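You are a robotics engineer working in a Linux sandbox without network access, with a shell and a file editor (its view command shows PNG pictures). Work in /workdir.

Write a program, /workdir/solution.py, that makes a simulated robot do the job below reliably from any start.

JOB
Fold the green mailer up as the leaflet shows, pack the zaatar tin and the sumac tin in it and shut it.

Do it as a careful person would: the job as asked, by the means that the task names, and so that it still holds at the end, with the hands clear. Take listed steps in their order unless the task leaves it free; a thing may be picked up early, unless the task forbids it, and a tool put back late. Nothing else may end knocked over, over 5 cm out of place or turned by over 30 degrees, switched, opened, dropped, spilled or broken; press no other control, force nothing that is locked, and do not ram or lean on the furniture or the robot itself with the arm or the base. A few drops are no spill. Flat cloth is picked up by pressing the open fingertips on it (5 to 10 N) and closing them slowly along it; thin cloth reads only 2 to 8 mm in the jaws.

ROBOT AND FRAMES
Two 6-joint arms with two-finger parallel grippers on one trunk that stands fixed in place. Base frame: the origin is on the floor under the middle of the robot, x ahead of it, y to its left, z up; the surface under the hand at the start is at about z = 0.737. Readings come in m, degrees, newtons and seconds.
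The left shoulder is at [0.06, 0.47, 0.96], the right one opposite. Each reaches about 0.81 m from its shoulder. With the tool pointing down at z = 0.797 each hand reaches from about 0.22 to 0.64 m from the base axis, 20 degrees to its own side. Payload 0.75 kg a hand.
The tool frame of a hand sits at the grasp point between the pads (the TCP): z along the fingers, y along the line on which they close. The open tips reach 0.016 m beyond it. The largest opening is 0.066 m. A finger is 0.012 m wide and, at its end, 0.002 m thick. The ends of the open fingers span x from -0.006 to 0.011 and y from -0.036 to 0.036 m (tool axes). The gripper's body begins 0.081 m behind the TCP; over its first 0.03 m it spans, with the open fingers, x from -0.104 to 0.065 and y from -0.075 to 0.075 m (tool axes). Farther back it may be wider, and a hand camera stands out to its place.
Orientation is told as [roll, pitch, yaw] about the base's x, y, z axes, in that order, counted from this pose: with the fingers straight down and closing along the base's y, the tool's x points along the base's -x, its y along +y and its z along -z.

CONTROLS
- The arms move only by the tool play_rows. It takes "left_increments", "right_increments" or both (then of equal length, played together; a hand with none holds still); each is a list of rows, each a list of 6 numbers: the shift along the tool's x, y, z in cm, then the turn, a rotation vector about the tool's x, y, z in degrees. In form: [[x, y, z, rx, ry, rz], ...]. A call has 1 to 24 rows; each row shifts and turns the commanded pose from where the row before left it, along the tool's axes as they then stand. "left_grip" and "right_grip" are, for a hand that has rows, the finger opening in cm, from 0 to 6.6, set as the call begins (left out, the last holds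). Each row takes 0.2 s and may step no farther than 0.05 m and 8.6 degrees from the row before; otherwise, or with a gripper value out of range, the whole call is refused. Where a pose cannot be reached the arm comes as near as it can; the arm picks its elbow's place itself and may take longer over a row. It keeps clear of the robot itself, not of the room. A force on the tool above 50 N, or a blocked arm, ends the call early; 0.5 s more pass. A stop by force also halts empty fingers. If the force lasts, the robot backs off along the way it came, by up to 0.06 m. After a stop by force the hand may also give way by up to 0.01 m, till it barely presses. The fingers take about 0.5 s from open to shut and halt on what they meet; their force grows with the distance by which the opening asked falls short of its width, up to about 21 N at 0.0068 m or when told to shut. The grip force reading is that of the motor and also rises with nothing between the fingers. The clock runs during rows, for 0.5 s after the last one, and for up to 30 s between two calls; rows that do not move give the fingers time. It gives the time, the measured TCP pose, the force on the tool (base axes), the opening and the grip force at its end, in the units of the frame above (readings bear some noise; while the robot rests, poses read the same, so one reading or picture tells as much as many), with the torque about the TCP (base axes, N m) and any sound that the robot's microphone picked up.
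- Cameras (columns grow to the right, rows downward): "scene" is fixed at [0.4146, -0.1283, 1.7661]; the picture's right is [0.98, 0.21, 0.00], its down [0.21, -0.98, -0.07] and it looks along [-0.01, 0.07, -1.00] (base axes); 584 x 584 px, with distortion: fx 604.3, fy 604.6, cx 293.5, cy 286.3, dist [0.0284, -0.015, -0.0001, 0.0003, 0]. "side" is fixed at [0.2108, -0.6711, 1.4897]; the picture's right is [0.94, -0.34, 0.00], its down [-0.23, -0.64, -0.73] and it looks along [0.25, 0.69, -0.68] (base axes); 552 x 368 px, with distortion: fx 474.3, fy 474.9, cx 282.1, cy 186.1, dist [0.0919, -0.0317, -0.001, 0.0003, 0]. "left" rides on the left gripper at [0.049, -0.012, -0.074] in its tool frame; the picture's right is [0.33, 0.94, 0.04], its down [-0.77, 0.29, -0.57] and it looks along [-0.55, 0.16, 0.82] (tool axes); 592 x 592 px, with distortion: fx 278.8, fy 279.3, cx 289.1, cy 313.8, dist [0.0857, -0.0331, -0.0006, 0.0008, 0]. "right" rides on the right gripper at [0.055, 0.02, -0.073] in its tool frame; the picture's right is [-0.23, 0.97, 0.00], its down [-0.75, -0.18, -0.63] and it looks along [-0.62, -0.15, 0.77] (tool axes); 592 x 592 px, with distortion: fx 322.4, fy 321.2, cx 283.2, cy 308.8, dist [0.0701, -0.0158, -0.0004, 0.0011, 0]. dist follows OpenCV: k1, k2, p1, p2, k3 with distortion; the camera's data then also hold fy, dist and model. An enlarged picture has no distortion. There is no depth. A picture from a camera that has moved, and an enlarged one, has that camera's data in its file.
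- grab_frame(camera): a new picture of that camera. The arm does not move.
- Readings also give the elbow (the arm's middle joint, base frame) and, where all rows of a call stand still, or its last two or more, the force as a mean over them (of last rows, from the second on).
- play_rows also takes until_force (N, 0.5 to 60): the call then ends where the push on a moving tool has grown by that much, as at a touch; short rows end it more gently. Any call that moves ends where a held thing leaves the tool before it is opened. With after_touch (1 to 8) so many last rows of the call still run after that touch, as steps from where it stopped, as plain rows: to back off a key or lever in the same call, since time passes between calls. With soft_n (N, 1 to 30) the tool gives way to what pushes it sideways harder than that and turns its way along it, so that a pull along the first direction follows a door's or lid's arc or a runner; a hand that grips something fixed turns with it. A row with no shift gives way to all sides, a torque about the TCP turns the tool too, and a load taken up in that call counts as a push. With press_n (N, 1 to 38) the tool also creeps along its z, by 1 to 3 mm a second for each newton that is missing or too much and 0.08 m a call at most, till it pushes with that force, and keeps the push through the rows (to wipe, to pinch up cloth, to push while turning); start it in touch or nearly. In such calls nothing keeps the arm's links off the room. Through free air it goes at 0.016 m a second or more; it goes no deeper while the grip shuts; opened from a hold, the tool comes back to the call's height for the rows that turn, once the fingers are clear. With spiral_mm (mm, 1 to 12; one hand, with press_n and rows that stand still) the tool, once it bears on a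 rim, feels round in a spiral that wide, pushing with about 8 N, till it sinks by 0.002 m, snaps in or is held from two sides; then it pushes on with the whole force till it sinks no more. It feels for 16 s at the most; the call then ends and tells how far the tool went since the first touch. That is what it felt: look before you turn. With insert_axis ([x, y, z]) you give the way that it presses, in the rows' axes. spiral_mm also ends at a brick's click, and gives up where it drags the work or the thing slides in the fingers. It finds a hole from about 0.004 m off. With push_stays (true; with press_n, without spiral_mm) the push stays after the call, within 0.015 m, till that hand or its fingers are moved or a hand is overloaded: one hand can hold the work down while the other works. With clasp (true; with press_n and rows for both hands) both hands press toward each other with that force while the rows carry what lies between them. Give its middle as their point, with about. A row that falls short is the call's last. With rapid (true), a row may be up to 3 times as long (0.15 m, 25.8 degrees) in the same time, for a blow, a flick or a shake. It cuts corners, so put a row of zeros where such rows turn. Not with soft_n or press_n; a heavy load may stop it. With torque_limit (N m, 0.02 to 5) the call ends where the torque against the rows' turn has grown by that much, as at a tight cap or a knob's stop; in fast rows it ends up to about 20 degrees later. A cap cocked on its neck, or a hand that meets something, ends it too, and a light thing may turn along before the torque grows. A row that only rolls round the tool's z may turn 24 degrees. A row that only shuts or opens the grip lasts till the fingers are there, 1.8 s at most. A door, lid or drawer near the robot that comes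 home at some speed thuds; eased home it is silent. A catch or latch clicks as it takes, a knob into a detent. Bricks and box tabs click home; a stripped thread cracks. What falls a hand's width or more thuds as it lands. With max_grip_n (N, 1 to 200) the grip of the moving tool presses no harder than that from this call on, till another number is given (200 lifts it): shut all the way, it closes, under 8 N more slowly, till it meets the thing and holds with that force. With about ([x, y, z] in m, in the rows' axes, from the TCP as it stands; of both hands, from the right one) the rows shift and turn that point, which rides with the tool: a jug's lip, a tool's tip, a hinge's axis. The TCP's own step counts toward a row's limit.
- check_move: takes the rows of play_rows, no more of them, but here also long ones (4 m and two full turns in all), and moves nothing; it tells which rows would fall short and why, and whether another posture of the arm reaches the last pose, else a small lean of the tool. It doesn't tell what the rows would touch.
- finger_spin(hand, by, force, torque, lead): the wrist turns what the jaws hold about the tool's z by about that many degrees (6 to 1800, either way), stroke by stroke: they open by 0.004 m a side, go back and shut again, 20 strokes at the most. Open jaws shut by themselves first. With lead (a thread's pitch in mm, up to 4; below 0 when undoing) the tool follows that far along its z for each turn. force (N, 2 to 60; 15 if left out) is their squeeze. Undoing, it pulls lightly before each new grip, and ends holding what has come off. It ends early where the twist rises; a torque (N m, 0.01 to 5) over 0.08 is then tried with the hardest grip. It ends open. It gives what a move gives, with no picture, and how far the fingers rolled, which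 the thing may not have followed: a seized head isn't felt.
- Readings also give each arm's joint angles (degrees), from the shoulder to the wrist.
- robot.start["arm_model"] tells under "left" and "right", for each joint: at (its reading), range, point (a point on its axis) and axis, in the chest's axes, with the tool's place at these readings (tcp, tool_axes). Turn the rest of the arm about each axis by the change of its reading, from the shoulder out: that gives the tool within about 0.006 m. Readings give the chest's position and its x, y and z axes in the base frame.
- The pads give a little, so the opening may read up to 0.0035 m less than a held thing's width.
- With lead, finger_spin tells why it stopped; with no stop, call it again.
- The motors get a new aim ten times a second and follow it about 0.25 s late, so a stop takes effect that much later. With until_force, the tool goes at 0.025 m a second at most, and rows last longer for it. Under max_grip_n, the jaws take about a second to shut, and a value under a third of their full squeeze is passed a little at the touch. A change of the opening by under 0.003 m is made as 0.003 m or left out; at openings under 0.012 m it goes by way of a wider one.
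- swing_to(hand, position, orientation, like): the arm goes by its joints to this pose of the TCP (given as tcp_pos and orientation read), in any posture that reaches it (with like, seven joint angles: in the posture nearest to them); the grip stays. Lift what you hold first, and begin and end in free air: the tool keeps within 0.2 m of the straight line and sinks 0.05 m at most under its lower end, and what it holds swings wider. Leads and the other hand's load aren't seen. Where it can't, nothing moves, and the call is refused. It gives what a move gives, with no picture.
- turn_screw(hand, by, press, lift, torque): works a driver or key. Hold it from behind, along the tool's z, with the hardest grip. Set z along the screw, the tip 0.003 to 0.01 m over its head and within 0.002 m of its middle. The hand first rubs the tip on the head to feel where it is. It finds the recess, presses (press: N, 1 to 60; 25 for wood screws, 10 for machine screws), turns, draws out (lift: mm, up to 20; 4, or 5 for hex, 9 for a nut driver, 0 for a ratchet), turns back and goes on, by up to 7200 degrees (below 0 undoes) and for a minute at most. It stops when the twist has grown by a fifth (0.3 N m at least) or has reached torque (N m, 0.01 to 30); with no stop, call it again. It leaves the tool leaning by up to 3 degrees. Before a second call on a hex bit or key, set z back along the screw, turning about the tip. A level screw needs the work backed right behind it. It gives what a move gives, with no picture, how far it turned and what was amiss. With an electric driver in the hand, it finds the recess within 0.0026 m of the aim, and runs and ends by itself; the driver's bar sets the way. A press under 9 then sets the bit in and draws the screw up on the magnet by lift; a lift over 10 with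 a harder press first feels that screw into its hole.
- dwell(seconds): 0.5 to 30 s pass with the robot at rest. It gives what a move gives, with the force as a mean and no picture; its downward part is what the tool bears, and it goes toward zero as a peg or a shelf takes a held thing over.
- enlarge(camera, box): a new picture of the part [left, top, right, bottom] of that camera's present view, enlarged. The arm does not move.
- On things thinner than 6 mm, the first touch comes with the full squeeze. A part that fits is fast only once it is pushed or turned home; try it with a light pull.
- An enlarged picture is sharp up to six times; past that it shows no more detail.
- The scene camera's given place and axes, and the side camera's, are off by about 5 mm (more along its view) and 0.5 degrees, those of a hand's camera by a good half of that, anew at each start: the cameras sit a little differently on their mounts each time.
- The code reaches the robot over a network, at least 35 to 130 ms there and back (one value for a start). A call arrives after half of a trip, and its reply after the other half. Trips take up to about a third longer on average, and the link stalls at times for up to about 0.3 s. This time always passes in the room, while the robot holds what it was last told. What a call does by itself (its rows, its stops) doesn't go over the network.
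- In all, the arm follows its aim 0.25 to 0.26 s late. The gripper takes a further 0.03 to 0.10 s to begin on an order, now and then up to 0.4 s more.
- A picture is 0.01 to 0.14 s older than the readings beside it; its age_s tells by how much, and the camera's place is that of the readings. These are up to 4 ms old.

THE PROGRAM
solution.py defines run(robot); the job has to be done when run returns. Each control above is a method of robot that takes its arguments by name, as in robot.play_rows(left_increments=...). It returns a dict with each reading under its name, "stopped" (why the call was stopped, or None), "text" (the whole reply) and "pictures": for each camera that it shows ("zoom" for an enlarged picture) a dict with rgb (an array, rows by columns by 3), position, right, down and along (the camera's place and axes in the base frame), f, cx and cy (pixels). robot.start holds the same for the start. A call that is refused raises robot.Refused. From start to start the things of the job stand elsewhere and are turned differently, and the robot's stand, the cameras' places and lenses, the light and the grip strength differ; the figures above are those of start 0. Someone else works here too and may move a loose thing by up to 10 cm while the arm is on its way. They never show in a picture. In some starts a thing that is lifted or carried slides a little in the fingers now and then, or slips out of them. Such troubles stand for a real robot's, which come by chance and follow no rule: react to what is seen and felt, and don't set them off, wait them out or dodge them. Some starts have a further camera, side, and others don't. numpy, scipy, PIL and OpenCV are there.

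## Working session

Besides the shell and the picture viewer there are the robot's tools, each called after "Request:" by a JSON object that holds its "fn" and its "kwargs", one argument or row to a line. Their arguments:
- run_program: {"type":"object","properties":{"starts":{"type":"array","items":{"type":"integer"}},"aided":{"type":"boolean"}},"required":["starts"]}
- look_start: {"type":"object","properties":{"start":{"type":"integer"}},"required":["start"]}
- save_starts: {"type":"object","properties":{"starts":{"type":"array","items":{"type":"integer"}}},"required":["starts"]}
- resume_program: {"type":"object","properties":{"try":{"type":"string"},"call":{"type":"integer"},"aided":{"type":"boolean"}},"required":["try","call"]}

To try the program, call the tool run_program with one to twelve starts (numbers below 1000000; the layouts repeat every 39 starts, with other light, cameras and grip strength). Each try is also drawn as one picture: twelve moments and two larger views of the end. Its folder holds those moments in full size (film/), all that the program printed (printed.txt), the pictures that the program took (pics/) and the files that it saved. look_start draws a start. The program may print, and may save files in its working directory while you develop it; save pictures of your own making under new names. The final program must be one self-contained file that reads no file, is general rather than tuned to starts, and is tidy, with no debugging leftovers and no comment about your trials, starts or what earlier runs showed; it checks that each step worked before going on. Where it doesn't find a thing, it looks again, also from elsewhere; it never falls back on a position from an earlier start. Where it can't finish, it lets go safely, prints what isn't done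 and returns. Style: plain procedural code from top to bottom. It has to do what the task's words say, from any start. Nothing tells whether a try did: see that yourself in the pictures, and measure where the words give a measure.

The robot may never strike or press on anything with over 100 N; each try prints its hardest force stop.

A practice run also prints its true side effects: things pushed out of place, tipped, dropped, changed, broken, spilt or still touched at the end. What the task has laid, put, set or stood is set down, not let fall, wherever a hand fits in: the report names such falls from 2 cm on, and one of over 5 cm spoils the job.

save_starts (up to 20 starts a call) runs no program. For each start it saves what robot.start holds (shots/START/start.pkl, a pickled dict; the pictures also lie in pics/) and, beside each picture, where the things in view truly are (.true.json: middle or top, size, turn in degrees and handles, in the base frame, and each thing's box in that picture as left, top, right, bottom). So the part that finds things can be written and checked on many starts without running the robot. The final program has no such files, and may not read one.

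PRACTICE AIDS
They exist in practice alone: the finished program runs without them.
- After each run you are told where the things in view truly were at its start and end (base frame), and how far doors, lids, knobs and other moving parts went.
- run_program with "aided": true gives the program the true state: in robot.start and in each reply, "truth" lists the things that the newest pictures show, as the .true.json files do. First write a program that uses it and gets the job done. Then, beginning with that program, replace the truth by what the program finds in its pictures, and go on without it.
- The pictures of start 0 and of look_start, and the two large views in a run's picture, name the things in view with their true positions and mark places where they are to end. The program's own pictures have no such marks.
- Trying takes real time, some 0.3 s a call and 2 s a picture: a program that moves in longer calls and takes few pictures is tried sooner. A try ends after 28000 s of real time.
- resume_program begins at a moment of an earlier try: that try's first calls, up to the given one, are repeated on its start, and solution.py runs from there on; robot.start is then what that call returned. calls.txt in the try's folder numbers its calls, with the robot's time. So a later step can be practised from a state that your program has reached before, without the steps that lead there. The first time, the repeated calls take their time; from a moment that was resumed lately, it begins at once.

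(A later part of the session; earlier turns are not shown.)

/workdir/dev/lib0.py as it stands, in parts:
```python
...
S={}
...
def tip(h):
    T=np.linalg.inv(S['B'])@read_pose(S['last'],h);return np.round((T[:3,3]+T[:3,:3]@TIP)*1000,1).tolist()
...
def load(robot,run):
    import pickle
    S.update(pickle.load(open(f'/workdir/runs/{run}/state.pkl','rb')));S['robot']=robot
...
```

Request:
{"fn": "run_program", "kwargs": {
  "starts": [32],
  "aided": true
}}

```text
start 32: the program ran to its end; ended at 43 s after 15 calls; force stops 0; side effects: parcel is still touched; picture: runs/013_start32/film.png
truly, at the start (base frame, m): green mailer middle [0.32, -0.071, 0.746], turned -88.0 degrees; zaatar tin middle [0.363, 0.271, 0.769], turned -41.0 degrees; green mailer inside top [0.324, -0.071, 0.747], turned -88.0 degrees; sumac tin middle [0.301, 0.223, 0.769], turned 101.0 degrees; narrow beech board middle [0.34, 0.245, 0.749], turned -74.0 degrees; green mailer left inner wall middle [0.314, 0.111, 0.746], turned to 0.0 degrees (shut 90.0, open 0.0); green mailer left wall top middle [0.315, 0.081, 0.746], turned to 0.0 degrees (shut 90.0, open 0.0); green mailer left back ear middle [0.402, 0.048, 0.746], turned to 0.0 degrees (shut 90.0, open 0.0); green mailer left outer wall middle [0.316, 0.05, 0.746], turned to -0.0 degrees (shut 90.0, open 0.0); green mailer front wall middle [0.234, -0.074, 0.746], turned to 0.0 degrees (shut 90.0, open 0.0); green mailer left lid wing middle [0.49, 0.037, 0.746], turned to 0.0 degrees (shut 90.0, open 0.0); green mailer left front ear middle [0.231, 0.042, 0.746], turned to -0.0 degrees (shut 90.0, open 0.0); green mailer back wall middle [0.407, -0.068, 0.746], turned to -0.0 degrees (shut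 90.0, open 0.0); green mailer right front ear middle [0.239, -0.19, 0.746], turned to -0.0 degrees (shut 90.0, open 0.0); green mailer right outer wall middle [0.324, -0.192, 0.746], turned to -0.0 degrees (shut 90.0, open 0.0); green mailer right wall top middle [0.325, -0.223, 0.746], turned to 0.0 degrees (shut 90.0, open 0.0)
truly, at the end (base frame, m): green mailer middle [0.32, -0.071, 0.746], turned -88.0 degrees; zaatar tin middle [0.363, 0.271, 0.769], turned -41.0 degrees; green mailer inside top [0.324, -0.071, 0.747], turned -88.0 degrees; sumac tin middle [0.301, 0.223, 0.769], turned 101.0 degrees; green mailer left outer wall middle [0.316, 0.05, 0.746], turned to 0.0 degrees (shut 90.0, open 0.0); green mailer left wall top middle [0.315, 0.081, 0.746], turned to -0.0 degrees (shut 90.0, open 0.0); green mailer left back ear middle [0.402, 0.048, 0.746], turned to 0.0 degrees (shut 90.0, open 0.0); green mailer left inner wall middle [0.314, 0.111, 0.746], turned to 0.0 degrees (shut 90.0, open 0.0); green mailer left front ear middle [0.231, 0.042, 0.746], turned to 0.0 degrees (shut 90.0, open 0.0); green mailer back wall middle [0.407, -0.068, 0.746], turned to -0.0 degrees (shut 90.0, open 0.0); green mailer right front ear middle [0.239, -0.189, 0.746], turned to -0.0 degrees (shut 90.0, open 0.0); green mailer front wall middle [0.234, -0.073, 0.746], turned to -0.0 degrees (shut 90.0, open 0.0); green mailer right outer wall middle [0.324, -0.192, 0.746], turned to -0.0 degrees (shut 90.0, open 0.0); green mailer right wall top middle [0.325, -0.223, 0.746], turned to 0.0 degrees (shut 90.0, open 0.0); green mailer left lid wing middle [0.49, 0.037, 0.746], turned to 0.0 degrees (shut 90.0, open 0.0); green mailer right inner wall middle [0.326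, -0.253, 0.746], turned to 0.0 degrees (shut 90.0, open 0.0)
truly, parts that move: green mailer left inner wall turns from 90 (shut) to 0 (open) degrees: 0 at the start, 0 to 0 on the way, 0 at the end; green mailer left wall top turns from 90 (shut) to 0 (open) degrees: 0 at the start, 0 to 0 on the way, -0 at the end; green mailer left back ear turns from 90 (shut) to 0 (open) degrees: 0 at the start, 0 to 0 on the way, 0 at the end; green mailer left outer wall turns from 90 (shut) to 0 (open) degrees: -0 at the start, -0 to -0 on the way, 0 at the end; green mailer front wall turns from 90 (shut) to 0 (open) degrees: 0 at the start, 0 to 0 on the way, -0 at the end; green mailer left lid wing turns from 90 (shut) to 0 (open) degrees: 0 at the start, 0 to 0 on the way, 0 at the end; green mailer left front ear turns from 90 (shut) to 0 (open) degrees: -0 at the start, -0 to -0 on the way, 0 at the end; green mailer back wall turns from 90 (shut) to 0 (open) degrees: -0 at the start, -0 to -0 on the way, -0 at the end
held [-1, 0, 2] [0, 1, 3] [0, 0, 0] -88 0
push [-4, -4, 0] [0, 0, 0] -88 0
10 [-1, -1, -4] [0, 0, 0] -88 0
20 [0, 1, -5] [0, 0, 0] -88 0
30 [0, 0, -6] [0, 0, 0] -88 0
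45 [-4, -4, 0] [0, 0, 0] -88 0
60 [-4, -4, 0] [0, 0, 0] -88 0
off [4, 4, -2] [0, 0, 0] -88 0
later [4, 4, -2] [0, 0, 0] -88 0
```

```bash
cd /workdir && ls . dev runs tmp && cat dev/lib0.py
```

```text
.:
dev
pics
runs
shots
solution.py
start0
tmp

dev:
e1.py
e2.py
e3.py
e4.py
e5.py
lib0.py
vis0.py

runs:
003_start10
004_start0
005_start0
005_start19
006_start32
007_start27
007_start32
008_start32
009_start32
010_start32
011_start32
012_start32
013_start32

tmp:
c.py
cal0.pkl
cal19.pkl
j.py
k.py
m.png
m2.png
mont.py
por.py
r.png
import numpy as np, cv2
from scipy.spatial.transform import Rotation as Rot
DOWN=np.diag([-1.,1,-1])
HANDS=('left','right')
S={}
def pose(p,R):
    T=np.eye(4);T[:3,:3]=R;T[:3,3]=p;return T
def rot(ax,deg): return Rot.from_euler(ax,deg,degrees=True).as_matrix()
def read_pose(r,h): return pose(r[h+'_tcp_pos'],rot('xyz',r[h+'_orientation'])@DOWN)
def begin(robot):
    S['robot']=robot;S['last']=robot.start
    S['cmd']={h:read_pose(robot.start,h) for h in HANDS}
def between(A,B,s):
    rv=Rot.from_matrix(A[:3,:3].T@B[:3,:3]).as_rotvec()
    return pose(A[:3,3]+(B[:3,3]-A[:3,3])*s,A[:3,:3]@Rot.from_rotvec(rv*s).as_matrix())
def row(A,B):
    D=np.linalg.inv(A)@B
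    return [*(D[:3,3]*100),*Rot.from_matrix(D[:3,:3]).as_rotvec(degrees=True)]
def go(left=None,right=None,step=0.03,grip={},hold=0,**kw):
    W={h:(w if isinstance(w,list) else [w]) for h,w in (('left',left),('right',right)) if w is not None}
    n=len(next(iter(W.values())))
    P={h:[S['cmd'][h]] for h in W}
    for i in range(n):
        k=1
        for h in W:
            d=np.array(row(P[h][-1],W[h][i]))
            k=max(k,int(np.ceil(np.linalg.norm(d[:3])/100/step)),int(np.ceil(np.linalg.norm(d[3:])/8)))
        for h in W:
            A=P[h][-1];P[h]+=[between(A,W[h][i],(j+1)/k) for j in range(k)]
    for h in W: P[h]+=[P[h][-1]]*hold
    N=len(next(iter(P.values())))-1
    for a in range(0,N,24):
        b=min(N,a+24);args=dict(kw)
        for h in W:
            args[h+'_increments']=[[float(x) for x in row(P[h][i],P[h][i+1])] for i in range(a,b)]
            if h in grip: args[h+'_grip']=grip[h]
        r=S['robot'].play_rows(**args);S['last']=r
        for h in W: S['cmd'][h]=P[h][b]
        if r['stopped']:
            print('STOPPED',r['stopped'])
            for h in W: S['cmd'][h]=read_pose(r,h)
            break
    return r
def err(h):
    M=read_pose(S['last'],h);C=S['cmd'][h]
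    return np.round((M[:3,3]-C[:3,3])*1000,1),np.round(Rot.from_matrix(M[:3,:3]@C[:3,:3].T).as_rotvec(degrees=True),1),S['last'][h+'_wrist_force']
SH={'left':np.array([.06,.47,.96]),'right':np.array([.06,-.47,.96])}
MIR={'left':np.array([-1,1,1,-1,1,-1]),'right':np.ones(6)}
TIP=np.array([.0025,0,.016])
def fk(h,q):
    q=q*MIR[h];A=rot('z',q[0]);F=A@rot('y',q[1]+q[2]-90)
    R=F@rot('XYX',q[3:])@rot('y',90)
    return pose(SH[h]+A@rot('y',q[1])@[.05955,0,.3]+F[:,0]*.3+R[:,2]*.1997,R)
def ik(h,T):
    w=T[:3,3]-T[:3,2]*.1997-SH[h];q1=np.degrees(np.arctan2(w[1],w[0]));r=np.hypot(w[0],w[1]);d=np.linalg.norm(w);a=np.hypot(.05955,.3)
    el=np.arctan2(w[2],r)+np.arccos(np.clip((a*a+d*d-.09)/(2*a*d),-1,1))
    q2=90-np.degrees(el+np.arctan2(.05955,.3))
    p=np.degrees(np.arctan2(a*np.sin(el)-w[2],r-a*np.cos(el)))
    W=Rot.from_matrix((rot('z',q1)@rot('y',p)).T@T[:3,:3]@rot('y',-90)).as_euler('XYX',degrees=True)
    return np.r_[q1,q2,p+90-q2,W]*MIR[h]
def truth(r=None): return {t['name'].replace('green mailer','').strip():t for t in (r or S['last'])['truth']}
def setbox():
    m=truth()[''];S['B']=pose(m['centre'],rot('z',m['yaw']+90))
def tool(p,lean=0,toward=0,spin=0,off=(0,0,0)):
    """tip at box mm p; body leans by `lean` toward box azimuth `toward`; spin 0: closing along v"""
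    R=rot('z',toward)@rot('y',lean)@rot('z',spin-toward)@DOWN
    return S['B']@pose(np.array(p)/1000-R@(TIP+np.array(off)/1000),R)
def tip(h):
    T=np.linalg.inv(S['B'])@read_pose(S['last'],h);return np.round((T[:3,3]+T[:3,:3]@TIP)*1000,1).tolist()
def show(tag,keys=None,hs=('right',)):
    T=truth();m=T.get('')
    ab=lambda k:''.join(w[0] for w in k.split())
    d=np.round((np.linalg.inv(S['B'])@np.r_[m['centre'],1])[:3]*1000).astype(int).tolist() if m else None
    print(tag,*[(tip(h),S['last'][h+'_wrist_force']) for h in hs],d,m and (m['yaw'],m['tilt']),' '.join(f"{ab(k)}={t['now']:.0f}" for k,t in sorted(T.items()) if 'now' in t and abs(t['now'])>0.9),*[l for l in S['last']['text'].split('\n') if 'sound' in l or 'hear' in l])
def zoom(cam,p=(0,0,0),size=300):
    c=S['robot'].start['pictures'].get(cam) or S.get(cam) or S['robot'].grab_frame(camera=cam)['pictures'][cam];S[cam]=c
    P=(S['B']@np.r_[np.array(p)/1000,1])[:3]-c['position'];z=P@c['along']
    x=P@c['right']/z*c['f']+c['cx'];y=P@c['down']/z*c['f']+c['cy'];k=size/2000/z*c['f'];H,W=c['rgb'].shape[:2]
    return S['robot'].enlarge(camera=cam,box=[int(max(0,x-k)),int(max(0,y-k)),int(min(W,x+k)),int(min(H,y+k))])
def jac(h,q,p=np.zeros(3)):
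    T=fk(h,q);J=[]
    for d in np.eye(6)*0.01:
        U=fk(h,q+d);J.append(np.r_[(U-T)[:3]@np.r_[p,1],Rot.from_matrix(U[:3,:3]@T[:3,:3].T).as_rotvec()]/np.radians(.01))
    return np.array(J).T
def swing(h,T):
    r=S['robot'].swing_to(hand=h,position=T[:3,3].tolist(),orientation=Rot.from_matrix(T[:3,:3]@DOWN).as_euler('xyz',degrees=True).tolist())
    S['last']=r;S['cmd'][h]=T;return r
def shifted(T,d):
    T=T.copy();T[:3,3]+=np.array(d)/1000;return T
def frames(h,q):
    m=MIR[h];q=q*m;A=rot('z',q[0]);F=A@rot('y',q[1]+q[2]-90);G=F@rot('x',q[3]);d=(G@rot('y',q[4]))[:,0]
    e=SH[h]+A@rot('y',q[1])@[.05955,0,.3];w=e+F[:,0]*.3
    return np.array([A[:,2],A[:,1],A[:,1],F[:,0],G[:,1],d])*m[:,None],np.array([SH[h],SH[h],e,w,w,w])
def torques(h,q,p,F):
    ax,pt=frames(h,q);return (np.cross(p-pt,F)*ax).sum(1)
def weight(h,q):
    ax,pt=frames(h,q);up=np.array([0,0,9.8])
    return torques(h,q,pt[1]*.3+pt[2]*.7,up*.8)*[0,1,0,0,0,0]+torques(h,q,pt[2]*.5+pt[3]*.5,up*.75)*[0,1,1,0,0,0]+torques(h,q,pt[3]+ax[5]*.1,up*.75)
STIFF=np.array([1.5,5.9,5.5,.3,1.7,.25])
LOG=[]
def lag(h,q,s):
    G=weight(h,q)
    return G*[0,.15,.25,0,0,0]+[0,0,0,0,.2,0]+s*(np.array([.14,.18,.42,.1,.2,.11])+abs(G)*[0,.085,0,0,0,0])
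def mv(left=None,right=None,step=0.02,grip={},hold=1,force={},**kw):
    W={h:(w if isinstance(w,list) else [w]) for h,w in (('left',left),('right',right)) if w is not None}
    n=len(next(iter(W.values())));S.setdefault('aim',{});S.setdefault('dir',{});S.setdefault('F',{})
    P={h:[S['aim'].get(h,read_pose(S['last'],h))] for h in W}
    for i in range(n):
        k=1
        for h in W:
            d=np.array(row(P[h][-1],W[h][i]))
            k=max(k,int(np.ceil(np.linalg.norm(d[:3])/100/step)),int(np.ceil(np.linalg.norm(d[3:])/min(7,step*400))))
        for h in W:
            A=P[h][-1];P[h]+=[between(A,W[h][i],(j+1)/k) for j in range(k)]
    C={}
    for h in W:
        Q=[ik(h,read_pose(S['last'],h))]+[ik(h,T) for T in P[h][1:]];s=S['dir'].get(h,np.zeros(6));C[h]=[]
        F=S['B'][:3,:3]@force.get(h,np.zeros(3));F0=S['F'].get(h,np.zeros(3))
        for i in range(1,len(Q)):
            q=Q[i];T=P[h][i]
            assert np.abs(fk(h,q)-T).max()<1e-4 and q[1]<69.5 and abs(q[[3,5]]).max()<174 and q[4]<125,(h,q)
            d=q-Q[i-1];s=np.where(abs(d)>.03,np.sign(d),s)
            Fi=F0+(F-F0)*min(1,i/min(2,len(Q)-1))
            C[h].append(fk(h,q+lag(h,q,s)+torques(h,q,T[:3]@np.r_[TIP,1],Fi)/STIFF))
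        S['dir'][h]=s;S['aim'][h]=P[h][-1];S['F'][h]=F
    prev=S['last']
    r=go(**C,step=0.049,grip=grip,hold=hold,**kw)
    if r['stopped']:
        for h in W: S['aim'].pop(h);S['F'].pop(h)
    return r
def herepos(h): return np.array(tip(h))
def save():
    import pickle
    pickle.dump({k:v for k,v in S.items() if k not in('robot',)},open('state.pkl','wb'))
def load(robot,run):
    import pickle
    S.update(pickle.load(open(f'/workdir/runs/{run}/state.pkl','rb')));S['robot']=robot
# name: parent, hinge origin in the parent's frame, heading
PAN={'front':(None,(-59,0),180),'back':(None,(59,0),0),'lid':('back',(55,0),0),'tuck':('lid',(115,0),0)}
for n,g in(('L',1),('R',-1)):
    PAN.update({'outer'+n:(None,(0,93.2*g),90*g),'top'+n:('outer'+n,(55.1,0),0),'inner'+n:('top'+n,(6.9,0),0),
      'fear'+n:('front',(0,-90*g),-90*g),'bear'+n:('back',(0,90*g),90*g),'wing'+n:('lid',(0,82.2*g),90*g)})
TN={'front':'front wall','back':'back wall','lid':'lid','tuck':'tuck flap'}
for n,g in(('L','left'),('R','right')):
    TN.update({'outer'+n:g+' outer wall','top'+n:g+' wall top','inner'+n:g+' inner wall','fear'+n:g+' front ear','bear'+n:g+' back ear','wing'+n:g+' lid wing'})
def hinge(name,ang):
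    par,o,hd=PAN[name];H=pose(np.r_[o,0]/1000,rot('z',hd))
    return H if par is None else panel(par,ang)@H
def panel(name,ang): return hinge(name,ang)@pose([0,0,0],rot('y',-ang.get(name,0)))
def cs(a): return np.cos(np.radians(a))
def sn(a): return np.sin(np.radians(a))
def pad(name,th,r,y,n,al,be,flip,gap,ang=None,tw=0):
    """outer finger's pad tip at panel coords (r,y,n) with the panel at th; body direction al about the hinge, side lean be; flip +1: small camera toward +Y"""
    H=S['B']@hinge(name,S.setdefault('ang',{}) if ang is None else ang)
    z=-np.array([cs(al)*cs(be),sn(be),sn(al)*cs(be)]);m=np.array([-sn(al),0,cs(al)])
    sg=flip*np.sign(np.cross(m,z)[1]);R=np.c_[np.cross(m*sg,z),m*sg,z]@rot('z',tw)
    p=rot('y',-th)@np.array([r,y,n])/1000
    return H@pose(p-R@(TIP+[0,-sg*gap/2000,0]),R)
def show(tag,keys=None,hs=('right',)):
    T=truth();m=T.get('');A=S.setdefault('ang',{});ch=[]
    for k,v in TN.items():
        if v in T:
            if abs(T[v]['now']-A.get(k,0))>0.9: ch.append(f"{k}={T[v]['now']:.0f}");A[k]=T[v]['now']
    d=np.round((np.linalg.inv(S['B'])@np.r_[m['centre'],1])[:3]*1000).astype(int).tolist()
    print(tag,*[np.round(S['last'][h+'_wrist_force']).astype(int).tolist() for h in hs],d,int(m['yaw']),m['tilt'],*ch,*[l for l in S['last']['text'].split('\n') if not l.startswith(('left','right','chest','t:'))])
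```

```bash
cd /workdir && cat dev/e5.py && cat dev/vis0.py && cat tmp/k.py
```

```text
def run(robot):
    begin(robot);setbox()
    L=lambda w:tool((15,55,w),25,90,-90)
    F=lambda th,r,n,al,y=-40*-1:pad('front',th,r,y,n,al,12,-1,30)
    swing('right',shifted(F(0,62,0,85),(30,-30,100)));swing('left',L(100))
    mv(left=L(10),right=F(0,62,10,85),grip={'left':6,'right':3})
    mv(left=L(3),right=F(0,61,-.5,85),step=0.003)
    mv(left=L(3),force={'left':(0,0,-25)});show('held',hs=HANDS)
    mv(right=F(0,55,0,85),step=0.001,force={'right':(8,0,0)});show('push')
    robot.grab_frame(camera='right')
    for a in(10,20,30,45,60):
        mv(right=F(a,55,0,85+a*.3),step=0.002,force={'right':(8*cs(a)+2*sn(a),0,-8*sn(a)+2*cs(a))});show(a)
    mv(right=F(60,70,0,100),hold=3);show('off')
    for A in(75,90,105,120,130):
        a0=S['ang'].get('front',0)
        if a0<25: break
        al=lambda a:max(75,a-20)
        G=lambda a,n=-1.5:F(a,55,n,al(a))@pose([0,0,0.009],np.eye(3)) if a<al(a) else F(a,46,n,al(a))
        mv(right=[shifted(G(a0),(-8,0,20)),shifted(G(a0),(-8,0,0))],step=.008)
        mv(right=[G(a) for a in np.linspace(a0,A,8)],step=0.005,hold=3);show(('at',A))
        mv(right=[G(a) for a in np.linspace(A,A-45,4)],step=0.01,hold=3);show('off')
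    S['last']=robot.dwell(seconds=20);show('later')
    robot.grab_frame(camera='left');save()
import numpy as np,cv2
from scipy.spatial.transform import Rotation as Rot
from scipy.ndimage import map_coordinates
from scipy.optimize import least_squares
HALF=[(278.3,0),(278.3,55.6),(276.6,64),(271.9,71.2),(264.7,75.9),(256.3,77.6),(229,77.6),(229,82.4),(222.5,82.4),(206,128.3),(166.5,128.3),(150,120.3),(137,112.5),(126,103),(119,94),(116,82.4),(114,82.4),(114,90),(112.5,90),(110,120.5),(96.5,145),(66,145),(62.5,141),(60.5,141),(60.5,148.3),(56.5,148.3),(56.2,155),(53.5,208.3),(-53.5,208.3),(-56.2,155),(-56.5,148.3),(-60.5,148.3),(-60.5,141),(-62.5,141),(-66,145),(-96.5,145),(-110,120.5),(-112.5,90),(-114,90),(-114,11),(-107.5,9),(-104,4.5),(-103,0)]
OUT=np.array(HALF+[(u,-v) for u,v in HALF[-2:0:-1]])/1000
def outline(step=0.003):
    P=[];N=[]
    for a,b in zip(OUT,np.roll(OUT,-1,0)):
        L=np.linalg.norm(b-a)
        if L<0.005: continue
        n=max(1,int(L/step));t=(b-a)/L
        for i in range(n): P.append(a+(b-a)*(i+.5)/n);N.append([t[1],-t[0]])
    return np.c_[np.array(P),np.zeros(len(P))],np.c_[np.array(N),np.zeros(len(P))]
def campose(c):
    T=np.eye(4);U,_,V=np.linalg.svd(np.c_[c['right'],c['down'],c['along']]);T[:3,:3]=U@V;T[:3,3]=c['position'];return T
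def proj(c,T,P):
    Q=(P-T[:3,3])@T[:3,:3];z=np.maximum(Q[...,2],1e-3);x=Q[...,0]/z;y=Q[...,1]/z
    k=c.get('dist',np.zeros(5));r2=np.minimum(x*x+y*y,3);g=1+k[0]*r2+k[1]*r2*r2
    return np.stack([(x*g+2*k[2]*x*y+k[3]*(r2+2*x*x))*c['f']+c['cx'],(y*g+k[2]*(r2+2*y*y)+2*k[3]*x*y)*c.get('fy',c['f'])+c['cy']],-1)
def twist(x):
    T=np.eye(4);T[:3,:3]=Rot.from_rotvec(x[3:6]).as_matrix();T[:3,3]=x[:3];return T
def green(rgb):
    f=cv2.GaussianBlur(rgb.astype('f'),(0,0),0.7);return (f[...,1]-f[...,0])/(f[...,1]+f[...,0]+20),f
def fitcam(c,B):
    P,N=outline();P=P@B[:3,:3].T+B[:3,3];N=N@B[:3,:3].T
    g,f=green(c['rgb']);T=campose(c);gr=f[...,1]-f[...,0]
    for rad in(40,30,20,12,6,4,3,3):
        Pz=P.copy();Pz[:,2]+=np.where(((T[:3,3]-P)*N).sum(1)>0,-.0015,.0015)
        p=proj(c,T,Pz);t=proj(c,T,Pz+np.cross([0,0,1],N)*1e-3)-p;n=np.c_[t[:,1],-t[:,0]];n/=np.linalg.norm(n,axis=1)[:,None]+1e-12
        n*=np.sign(((proj(c,T,Pz+N*1e-3)-p)*n).sum(1))[:,None]
        s=np.arange(-rad-3,rad+3.1,.5);q=p[:,None]+n[:,None]*s[:,None]
        smp=lambda im:map_coordinates(im,[q[...,1],q[...,0]],order=1,cval=np.nan)
        G=smp(g);Rr=smp(f[...,0]);X=smp(gr)
        d=X[:,4:-8]-X[:,8:-4]
        ok=(G[:,:-12]>0.08)&(G[:,12:]<0.04)&(Rr[:,12:]>70)
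        d=np.nan_to_num(np.where(ok,d,0));i=d.argmax(1);good=d.max(1)>8
        w=np.maximum(d-0.5*d.max(1)[:,None],0)*(abs(np.arange(d.shape[1])-i[:,None])<=4);m=p+n*((w*s[6:-6]).sum(1)/(w.sum(1)+1e-9))[:,None]
        if good.sum()<30: return None
        fun=lambda x:np.r_[((proj(c,T@twist(x),Pz[good])-m[good])*n[good]).sum(1),x[:3]*rad*10]
        r=least_squares(fun,np.zeros(6),loss='cauchy',f_scale=max(.5,rad/5),x_scale=[.001]*3+[.005]*3)
        T=T@twist(r.x)
    return T,good.sum(),np.median(abs(r.fun))
import pickle,sys
sys.path[:0]=['dev','tmp']
from lib0 import *
from vis0 import *
np.set_printoptions(suppress=True,precision=1,linewidth=200)
J=[0,1,3,4,5,6]
def fk(a,q):
    T=np.eye(4);ax=[];pt=[]
    for j,x in zip(J,q):
        w=np.array(a['axis'][j]);w/=np.linalg.norm(w);p=np.array(a['point'][j])+[0,0,.96]
        ax.append(T[:3,:3]@w);pt.append(T[:3,:3]@p+T[:3,3])
        R=Rot.from_rotvec(w*np.radians(x-a['at'][j])).as_matrix();T=T@pose(p-R@p,R)
    return T@pose(np.array(a['tcp'])+[0,0,.96],np.array(a['tool_axes']).T),np.array(ax),np.array(pt)
def grav(a,q):
    T,ax,pt=fk(a,q);C=[(2,(pt[1]+pt[2])/2,.8),(4,(pt[2]+pt[4])/2,.8),(6,(pt[4]+T[:3,3])/2,.8)]
    return np.array([sum(np.cross(c-pt[j],[0,0,-9.8*m])@ax[j] for k,c,m in C if j<k) for j in range(6)])
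if __name__=='__main__':
  for s in(0,19):
    am,out=pickle.load(open(f'tmp/cal{s}.pkl','rb'))
    for h in('right','left'):
        O=[o for o in out if o[0]==h];Q=[np.array(o[3])[J] for o in O];G=[grav(am[h],q) for q in Q]
        print(s,h,len(O),'fk-read',np.abs([(fk(am[h],q)[0]-o[1])[:3,3]*1000 for q,o in zip(Q,O)]).max(0),'rawpos',np.mean([(o[2]-o[1])[:3,3]*1000 for o in O],0),np.std([(o[2]-o[1])[:3,3]*1000 for o in O],0))
        for name,use in(('off+cam',[1]*6+[1]*6+[0]*6+[0]*6),('+sag',[1]*12+[0]*6+[1]*6),('+base',[1]*18+[0]*6),('all',[1]*24)):
            use=np.array(use)
            def res(x):
                x=x*use;R=[]
                for q,o,g in zip(Q,O,G):
                    T=twist(np.r_[x[12:15]/1000,np.radians(x[15:18])/5])@fk(am[h],q+x[:6]+x[18:]*g/10)[0]@twist(np.r_[x[6:9]/1000,np.radians(x[9:12])])
                    R.append(np.r_[(T-o[2])[:3,3]*1000,Rot.from_matrix(T[:3,:3]@o[2][:3,:3].T).as_rotvec(degrees=True)*4])
                return np.array(R)
            r=least_squares(lambda x:np.r_[res(x).ravel(),x*.2],np.zeros(24),loss='soft_l1')
            print('  ',name,np.median(abs(res(r.x)),0)*1.48,r.x[use>0])
```

View /workdir/start0/pics/000_scene.png

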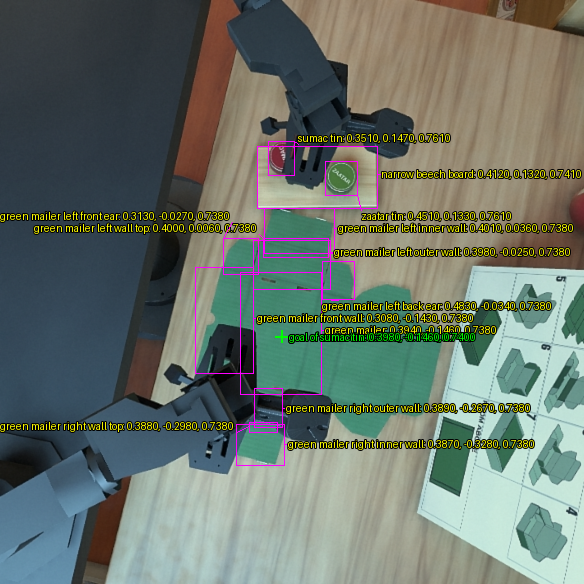

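```bash
cd /workdir && ls runs/003_start10 runs/003_start10/pics runs/004_start0/pics runs/013_start32 runs/013_start32/* | head -100; cat runs/013_start32/printed.txt; cat tmp/mont.py; cat shots/32/pics/000_scene.true.json | head -c 5000
```

```text
runs/013_start32/calls.txt
runs/013_start32/film.png
runs/013_start32/printed.txt
runs/013_start32/solution.py
runs/013_start32/state.pkl

runs/003_start10:
calls.txt
film
film.png
pics
printed.txt
solution.py

runs/003_start10/pics:
000_left.json
000_left.png
000_right.json
000_right.png
000_scene.json
000_scene.png
000_side.json
000_side.png
001_zoom.json
001_zoom.png
004_scene.json
004_scene.png
005_zoom.json
005_zoom.png
006_zoom.json
006_zoom.png
007_zoom.json
007_zoom.png
008_zoom.json
008_zoom.png
009_zoom.json
009_zoom.png

runs/004_start0/pics:
000_left.json
000_left.png
000_right.json
000_right.png
000_scene.json
000_scene.png
000_side.json
000_side.png
041_left.json
041_left.png
044_left.json
044_left.png
045_right.json
045_right.png
047_left.json
047_left.png
048_right.json
048_right.png
049_side.json
049_side.png

runs/013_start32:
calls.txt
film
film.png
pics
printed.txt
solution.py
state.pkl

runs/013_start32/film:
00_0s.png
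01_5s.png
02_5s.png
03_10s.png
04_10s.png
05_16s.png
06_16s.png
07_22s.png
08_22s.png
09_43s.png
10_43s.png
11_43s.png

runs/013_start32/pics:
000_left.json
000_left.png
000_right.json
000_right.png
000_scene.json
000_scene.png
000_side.json
000_side.png
008_right.json
008_right.png
020_left.json
020_left.png
held [-1, 0, 2] [0, 1, 3] [0, 0, 0] -88 0
push [-4, -4, 0] [0, 0, 0] -88 0
10 [-1, -1, -4] [0, 0, 0] -88 0
20 [0, 1, -5] [0, 0, 0] -88 0
30 [0, 0, -6] [0, 0, 0] -88 0
45 [-4, -4, 0] [0, 0, 0] -88 0
60 [-4, -4, 0] [0, 0, 0] -88 0
off [4, 4, -2] [0, 0, 0] -88 0
later [4, 4, -2] [0, 0, 0] -88 0
import sys,cv2,numpy as np
def mont(files,out,cols=4,w=480):
    ims=[]
    for f in files:
        im=cv2.imread(f) if isinstance(f,str) else f
        if im is None: im=np.zeros((w,w,3),np.uint8)
        h=int(im.shape[0]*w/im.shape[1]); im=cv2.resize(im,(w,h),interpolation=cv2.INTER_AREA if w<im.shape[1] else cv2.INTER_CUBIC)
        if isinstance(f,str): cv2.putText(im,f[-28:],(3,14),0,0.45,(0,255,255),1)
        ims.append(im)
    H=max(i.shape[0] for i in ims)
    ims=[np.pad(i,((0,H-i.shape[0]),(0,0),(0,0))) for i in ims]
    while len(ims)%cols: ims.append(np.zeros_like(ims[0]))
    cv2.imwrite(out,np.vstack([np.hstack(ims[i:i+cols]) for i in range(0,len(ims),cols)]))
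if __name__=='__main__':
    mont(sys.argv[4:],sys.argv[1],int(sys.argv[2]),int(sys.argv[3]))
{"time_s": 0.0, "things": [{"name": "green mailer", "centre": [0.32, -0.071, 0.746], "size": [0.186, 0.118, 0.003], "yaw": -88.0, "tilt": 0, "foot_top_z": [0.744, 0.747], "box": [257, 195, 331, 292]}, {"name": "zaatar tin", "centre": [0.363, 0.271, 0.769], "size": [0.051, 0.051, 0.028], "yaw": -41.0, "tilt": 0, "foot_top_z": [0.755, 0.783]}, {"name": "green mailer inside", "top": [0.324, -0.071, 0.747], "size": [0.142, 0.091], "yaw": -88.0}, {"name": "sumac tin", "centre": [0.301, 0.223, 0.769], "size": [0.051, 0.051, 0.028], "yaw": 101.0, "tilt": 0, "foot_top_z": [0.755, 0.783], "box": [279, 399, 311, 432]}, {"name": "narrow beech board", "centre": [0.34, 0.245, 0.749], "size": [0.112, 0.199, 0.01], "yaw": -74.0, "tilt": 0, "foot_top_z": [0.744, 0.755], "box": [219, 380, 337, 467]}, {"name": "green mailer left inner wall", "centre": [0.314, 0.111, 0.746], "handles": [[0.314, 0.13, 0.746]], "moves": "turns", "axis": [1.0, 0.03, 0.0], "pivot": [0.315, 0.084, 0.746], "now": 0.0, "shut_open": [90.0, 0.0], "box": [258, 327, 326, 364]}, {"name": "green mailer left wall top", "centre": [0.315, 0.081, 0.746], "moves": "turns", "axis": [1.0, 0.03, 0.0], "pivot": [0.315, 0.077, 0.746], "now": 0.0, "shut_open": [90.0, 0.0], "box": [258, 323, 326, 330]}, {"name": "green mailer left back ear", "centre": [0.402, 0.048, 0.746], "handles": [[0.397, 0.068, 0.746]], "moves": "turns", "axis": [1.0, 0.03, 0.0], "pivot": [0.404, 0.022, 0.746], "now": 0.0, "shut_open": [90.0, 0.0], "box": [226, 287, 256, 321]}, {"name": "green mailer left outer wall", "centre": [0.316, 0.05, 0.746], "moves": "turns", "axis": [1.0, 0.03, 0.0], "pivot": [0.317, 0.022, 0.746], "now": -0.0, "shut_open": [90.0, 0.0], "box":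 [255, 290, 329, 326]}, {"name": "green mailer front wall", "centre": [0.234, -0.074, 0.746], "moves": "turns", "axis": [-0.03, 1.0, 0.0], "pivot": [0.261, -0.073, 0.746], "now": 0.0, "shut_open": [90.0, 0.0], "box": [328, 186, 364, 292]}, {"name": "green mailer left lid wing", "centre": [0.49, 0.037, 0.746], "handles": [[0.502, 0.055, 0.746]], "moves": "turns", "axis": [1.0, 0.03, 0.0], "pivot": [0.487, 0.016, 0.746], "now": 0.0, "shut_open": [90.0, 0.0], "box": [160, 280, 224, 309]}, {"name": "green mailer left front ear", "centre": [0.231, 0.042, 0.746], "handles": [[0.235, 0.063, 0.746]], "moves": "turns", "axis": [1.0, 0.03, 0.0], "pivot": [0.23, 0.016, 0.746], "now": -0.0, "shut_open": [90.0, 0.0], "box": [330, 291, 361, 325]}, {"name": "green mailer back wall", "centre": [0.407, -0.068, 0.746], "moves": "turns", "axis": [0.03, -1.0, 0.0], "pivot": [0.379, -0.069, 0.746], "now": -0.0, "shut_open": [90.0, 0.0], "box": [224, 203, 261, 289]}, {"name": "green mailer right front ear", "centre": [0.239, -0.19, 0.746], "handles": [[0.243, -0.211, 0.746]], "moves": "turns", "axis": [-1.0, -0.03, 0.0], "pivot": [0.236, -0.164, 0.746], "now": -0.0, "shut_open": [90.0, 0.0]}, {"name": "green mailer right outer wall", "centre": [0.324, -0.192, 0.746], "moves": "turns", "axis": [-1.0, -0.03, 0.0], "pivot": [0.323, -0.164, 0.746], "now": -0.0, "shut_open": [90.0, 0.0], "box": [263, 149, 305, 168]}, {"name": "green mailer right wall top", "centre": [0.325, -0.223, 0.746], "moves": "turns", "axis": [-1.0, -0.03, 0.0], "pivot": [0.325, -0.219, 0.746], "now": 0.0, "shut_open": [90.0, 0.0], "box": [265, 146, 306, 151]}]}
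```

```bash
cd /workdir && python tmp/mont.py tmp/m.png 3 520 runs/003_start10/pics/001_zoom.png runs/003_start10/pics/005_zoom.png runs/003_start10/pics/006_zoom.png runs/013_start32/pics/008_right.png runs/013_start32/pics/020_left.png runs/013_start32/film/05_16s.png
```

```text
(no output)
```

View /workdir/tmp/m.png

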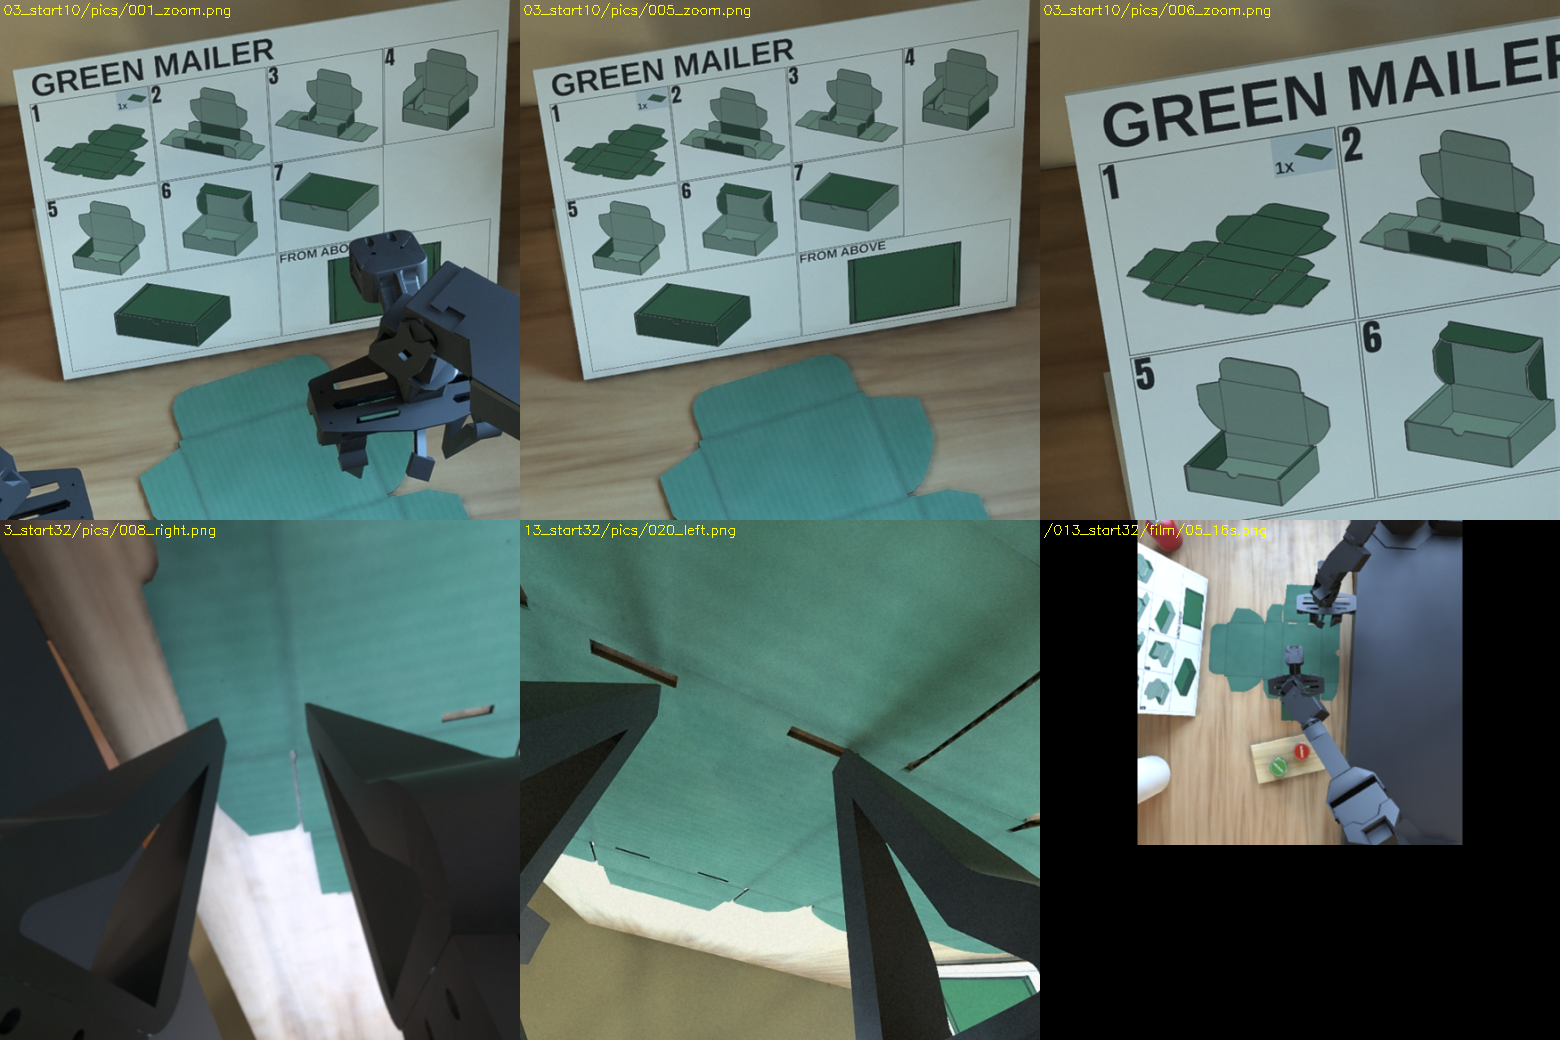

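```bash
cd /workdir && cut -c1-400 runs/013_start32/calls.txt | head -12; python - <<'E'
import pickle,sys
sys.path[:0]=['dev']
from lib0 import *
np.set_printoptions(suppress=True,precision=3,linewidth=200)
S.update(pickle.load(open('runs/013_start32/state.pkl','rb')))
print(S['last']['text'])
print(tip('left'),(np.linalg.inv(S['B'])@S['cmd']['left']),(np.linalg.inv(S['B'])@S['aim']['left']),S['F'])
E
```

```text
1 2.2 s swing_to
2 4.1 s swing_to
3 5.3 s play_rows
4 7.0 s play_rows
5 8.0 s play_rows
6 10.3 s play_rows
7 10.4 s grab_frame
8 12.2 s play_rows
9 14.1 s play_rows
10 15.9 s play_rows
11 18.4 s play_rows
12 20.9 s play_rows
t: 43.0
left_tcp_pos: [0.323, 0.0107, 0.7673]
left_orientation: [-1.0, -19.7, -89.7]
left_wrist_force: [-0.8, -0.1, 2.5]
left_mean force: [-0.19, -0.09, 2.91]
left_torque: [-0.1, -0.06, 0.06]
left_grip_width: 0.0601
left_gripper_force: 0.1
left_joint angles: [55.8, 41.2, 0.0, 88.4, 20.1, 36.1, -49.0]
left_elbow: [0.1961, 0.2701, 1.146]
right_tcp_pos: [0.2562, -0.1435, 0.8527]
right_orientation: [-11.6, 9.4, -90.1]
right_wrist_force: [4.2, 4.3, -1.7]
right_mean force: [3.81, 4.31, -2.05]
right_torque: [-0.15, 0.13, 0.08]
right_grip_width: 0.0299
right_gripper_force: 0.0
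right_joint angles: [51.2, 16.4, 0.0, 111.8, 18.7, 53.3, 128.9]
right_elbow: [0.1488, -0.3599, 1.2308]
chest position: [0.0, 0.0001, 0.9599]
chest axes: [[1.0, 0.0, 0.0], [0.0, 1.0, 0.0], [0.0, 0.0, 1.0]]
[5.5, 78.5, 5.4] [[ 0.037  0.999 -0.015  0.011]
 [ 0.931 -0.04  -0.362  0.074]
 [-0.362 -0.001 -0.932 -0.005]
 [ 0.     0.     0.     1.   ]] [[ 0.     1.    -0.     0.015]
 [ 0.906 -0.    -0.423  0.059]
 [-0.423 -0.    -0.906  0.019]
 [ 0.     0.     0.     1.   ]] {'left': array([  0.,   0., -25.]), 'right': array([0., 0., 0.])}
```

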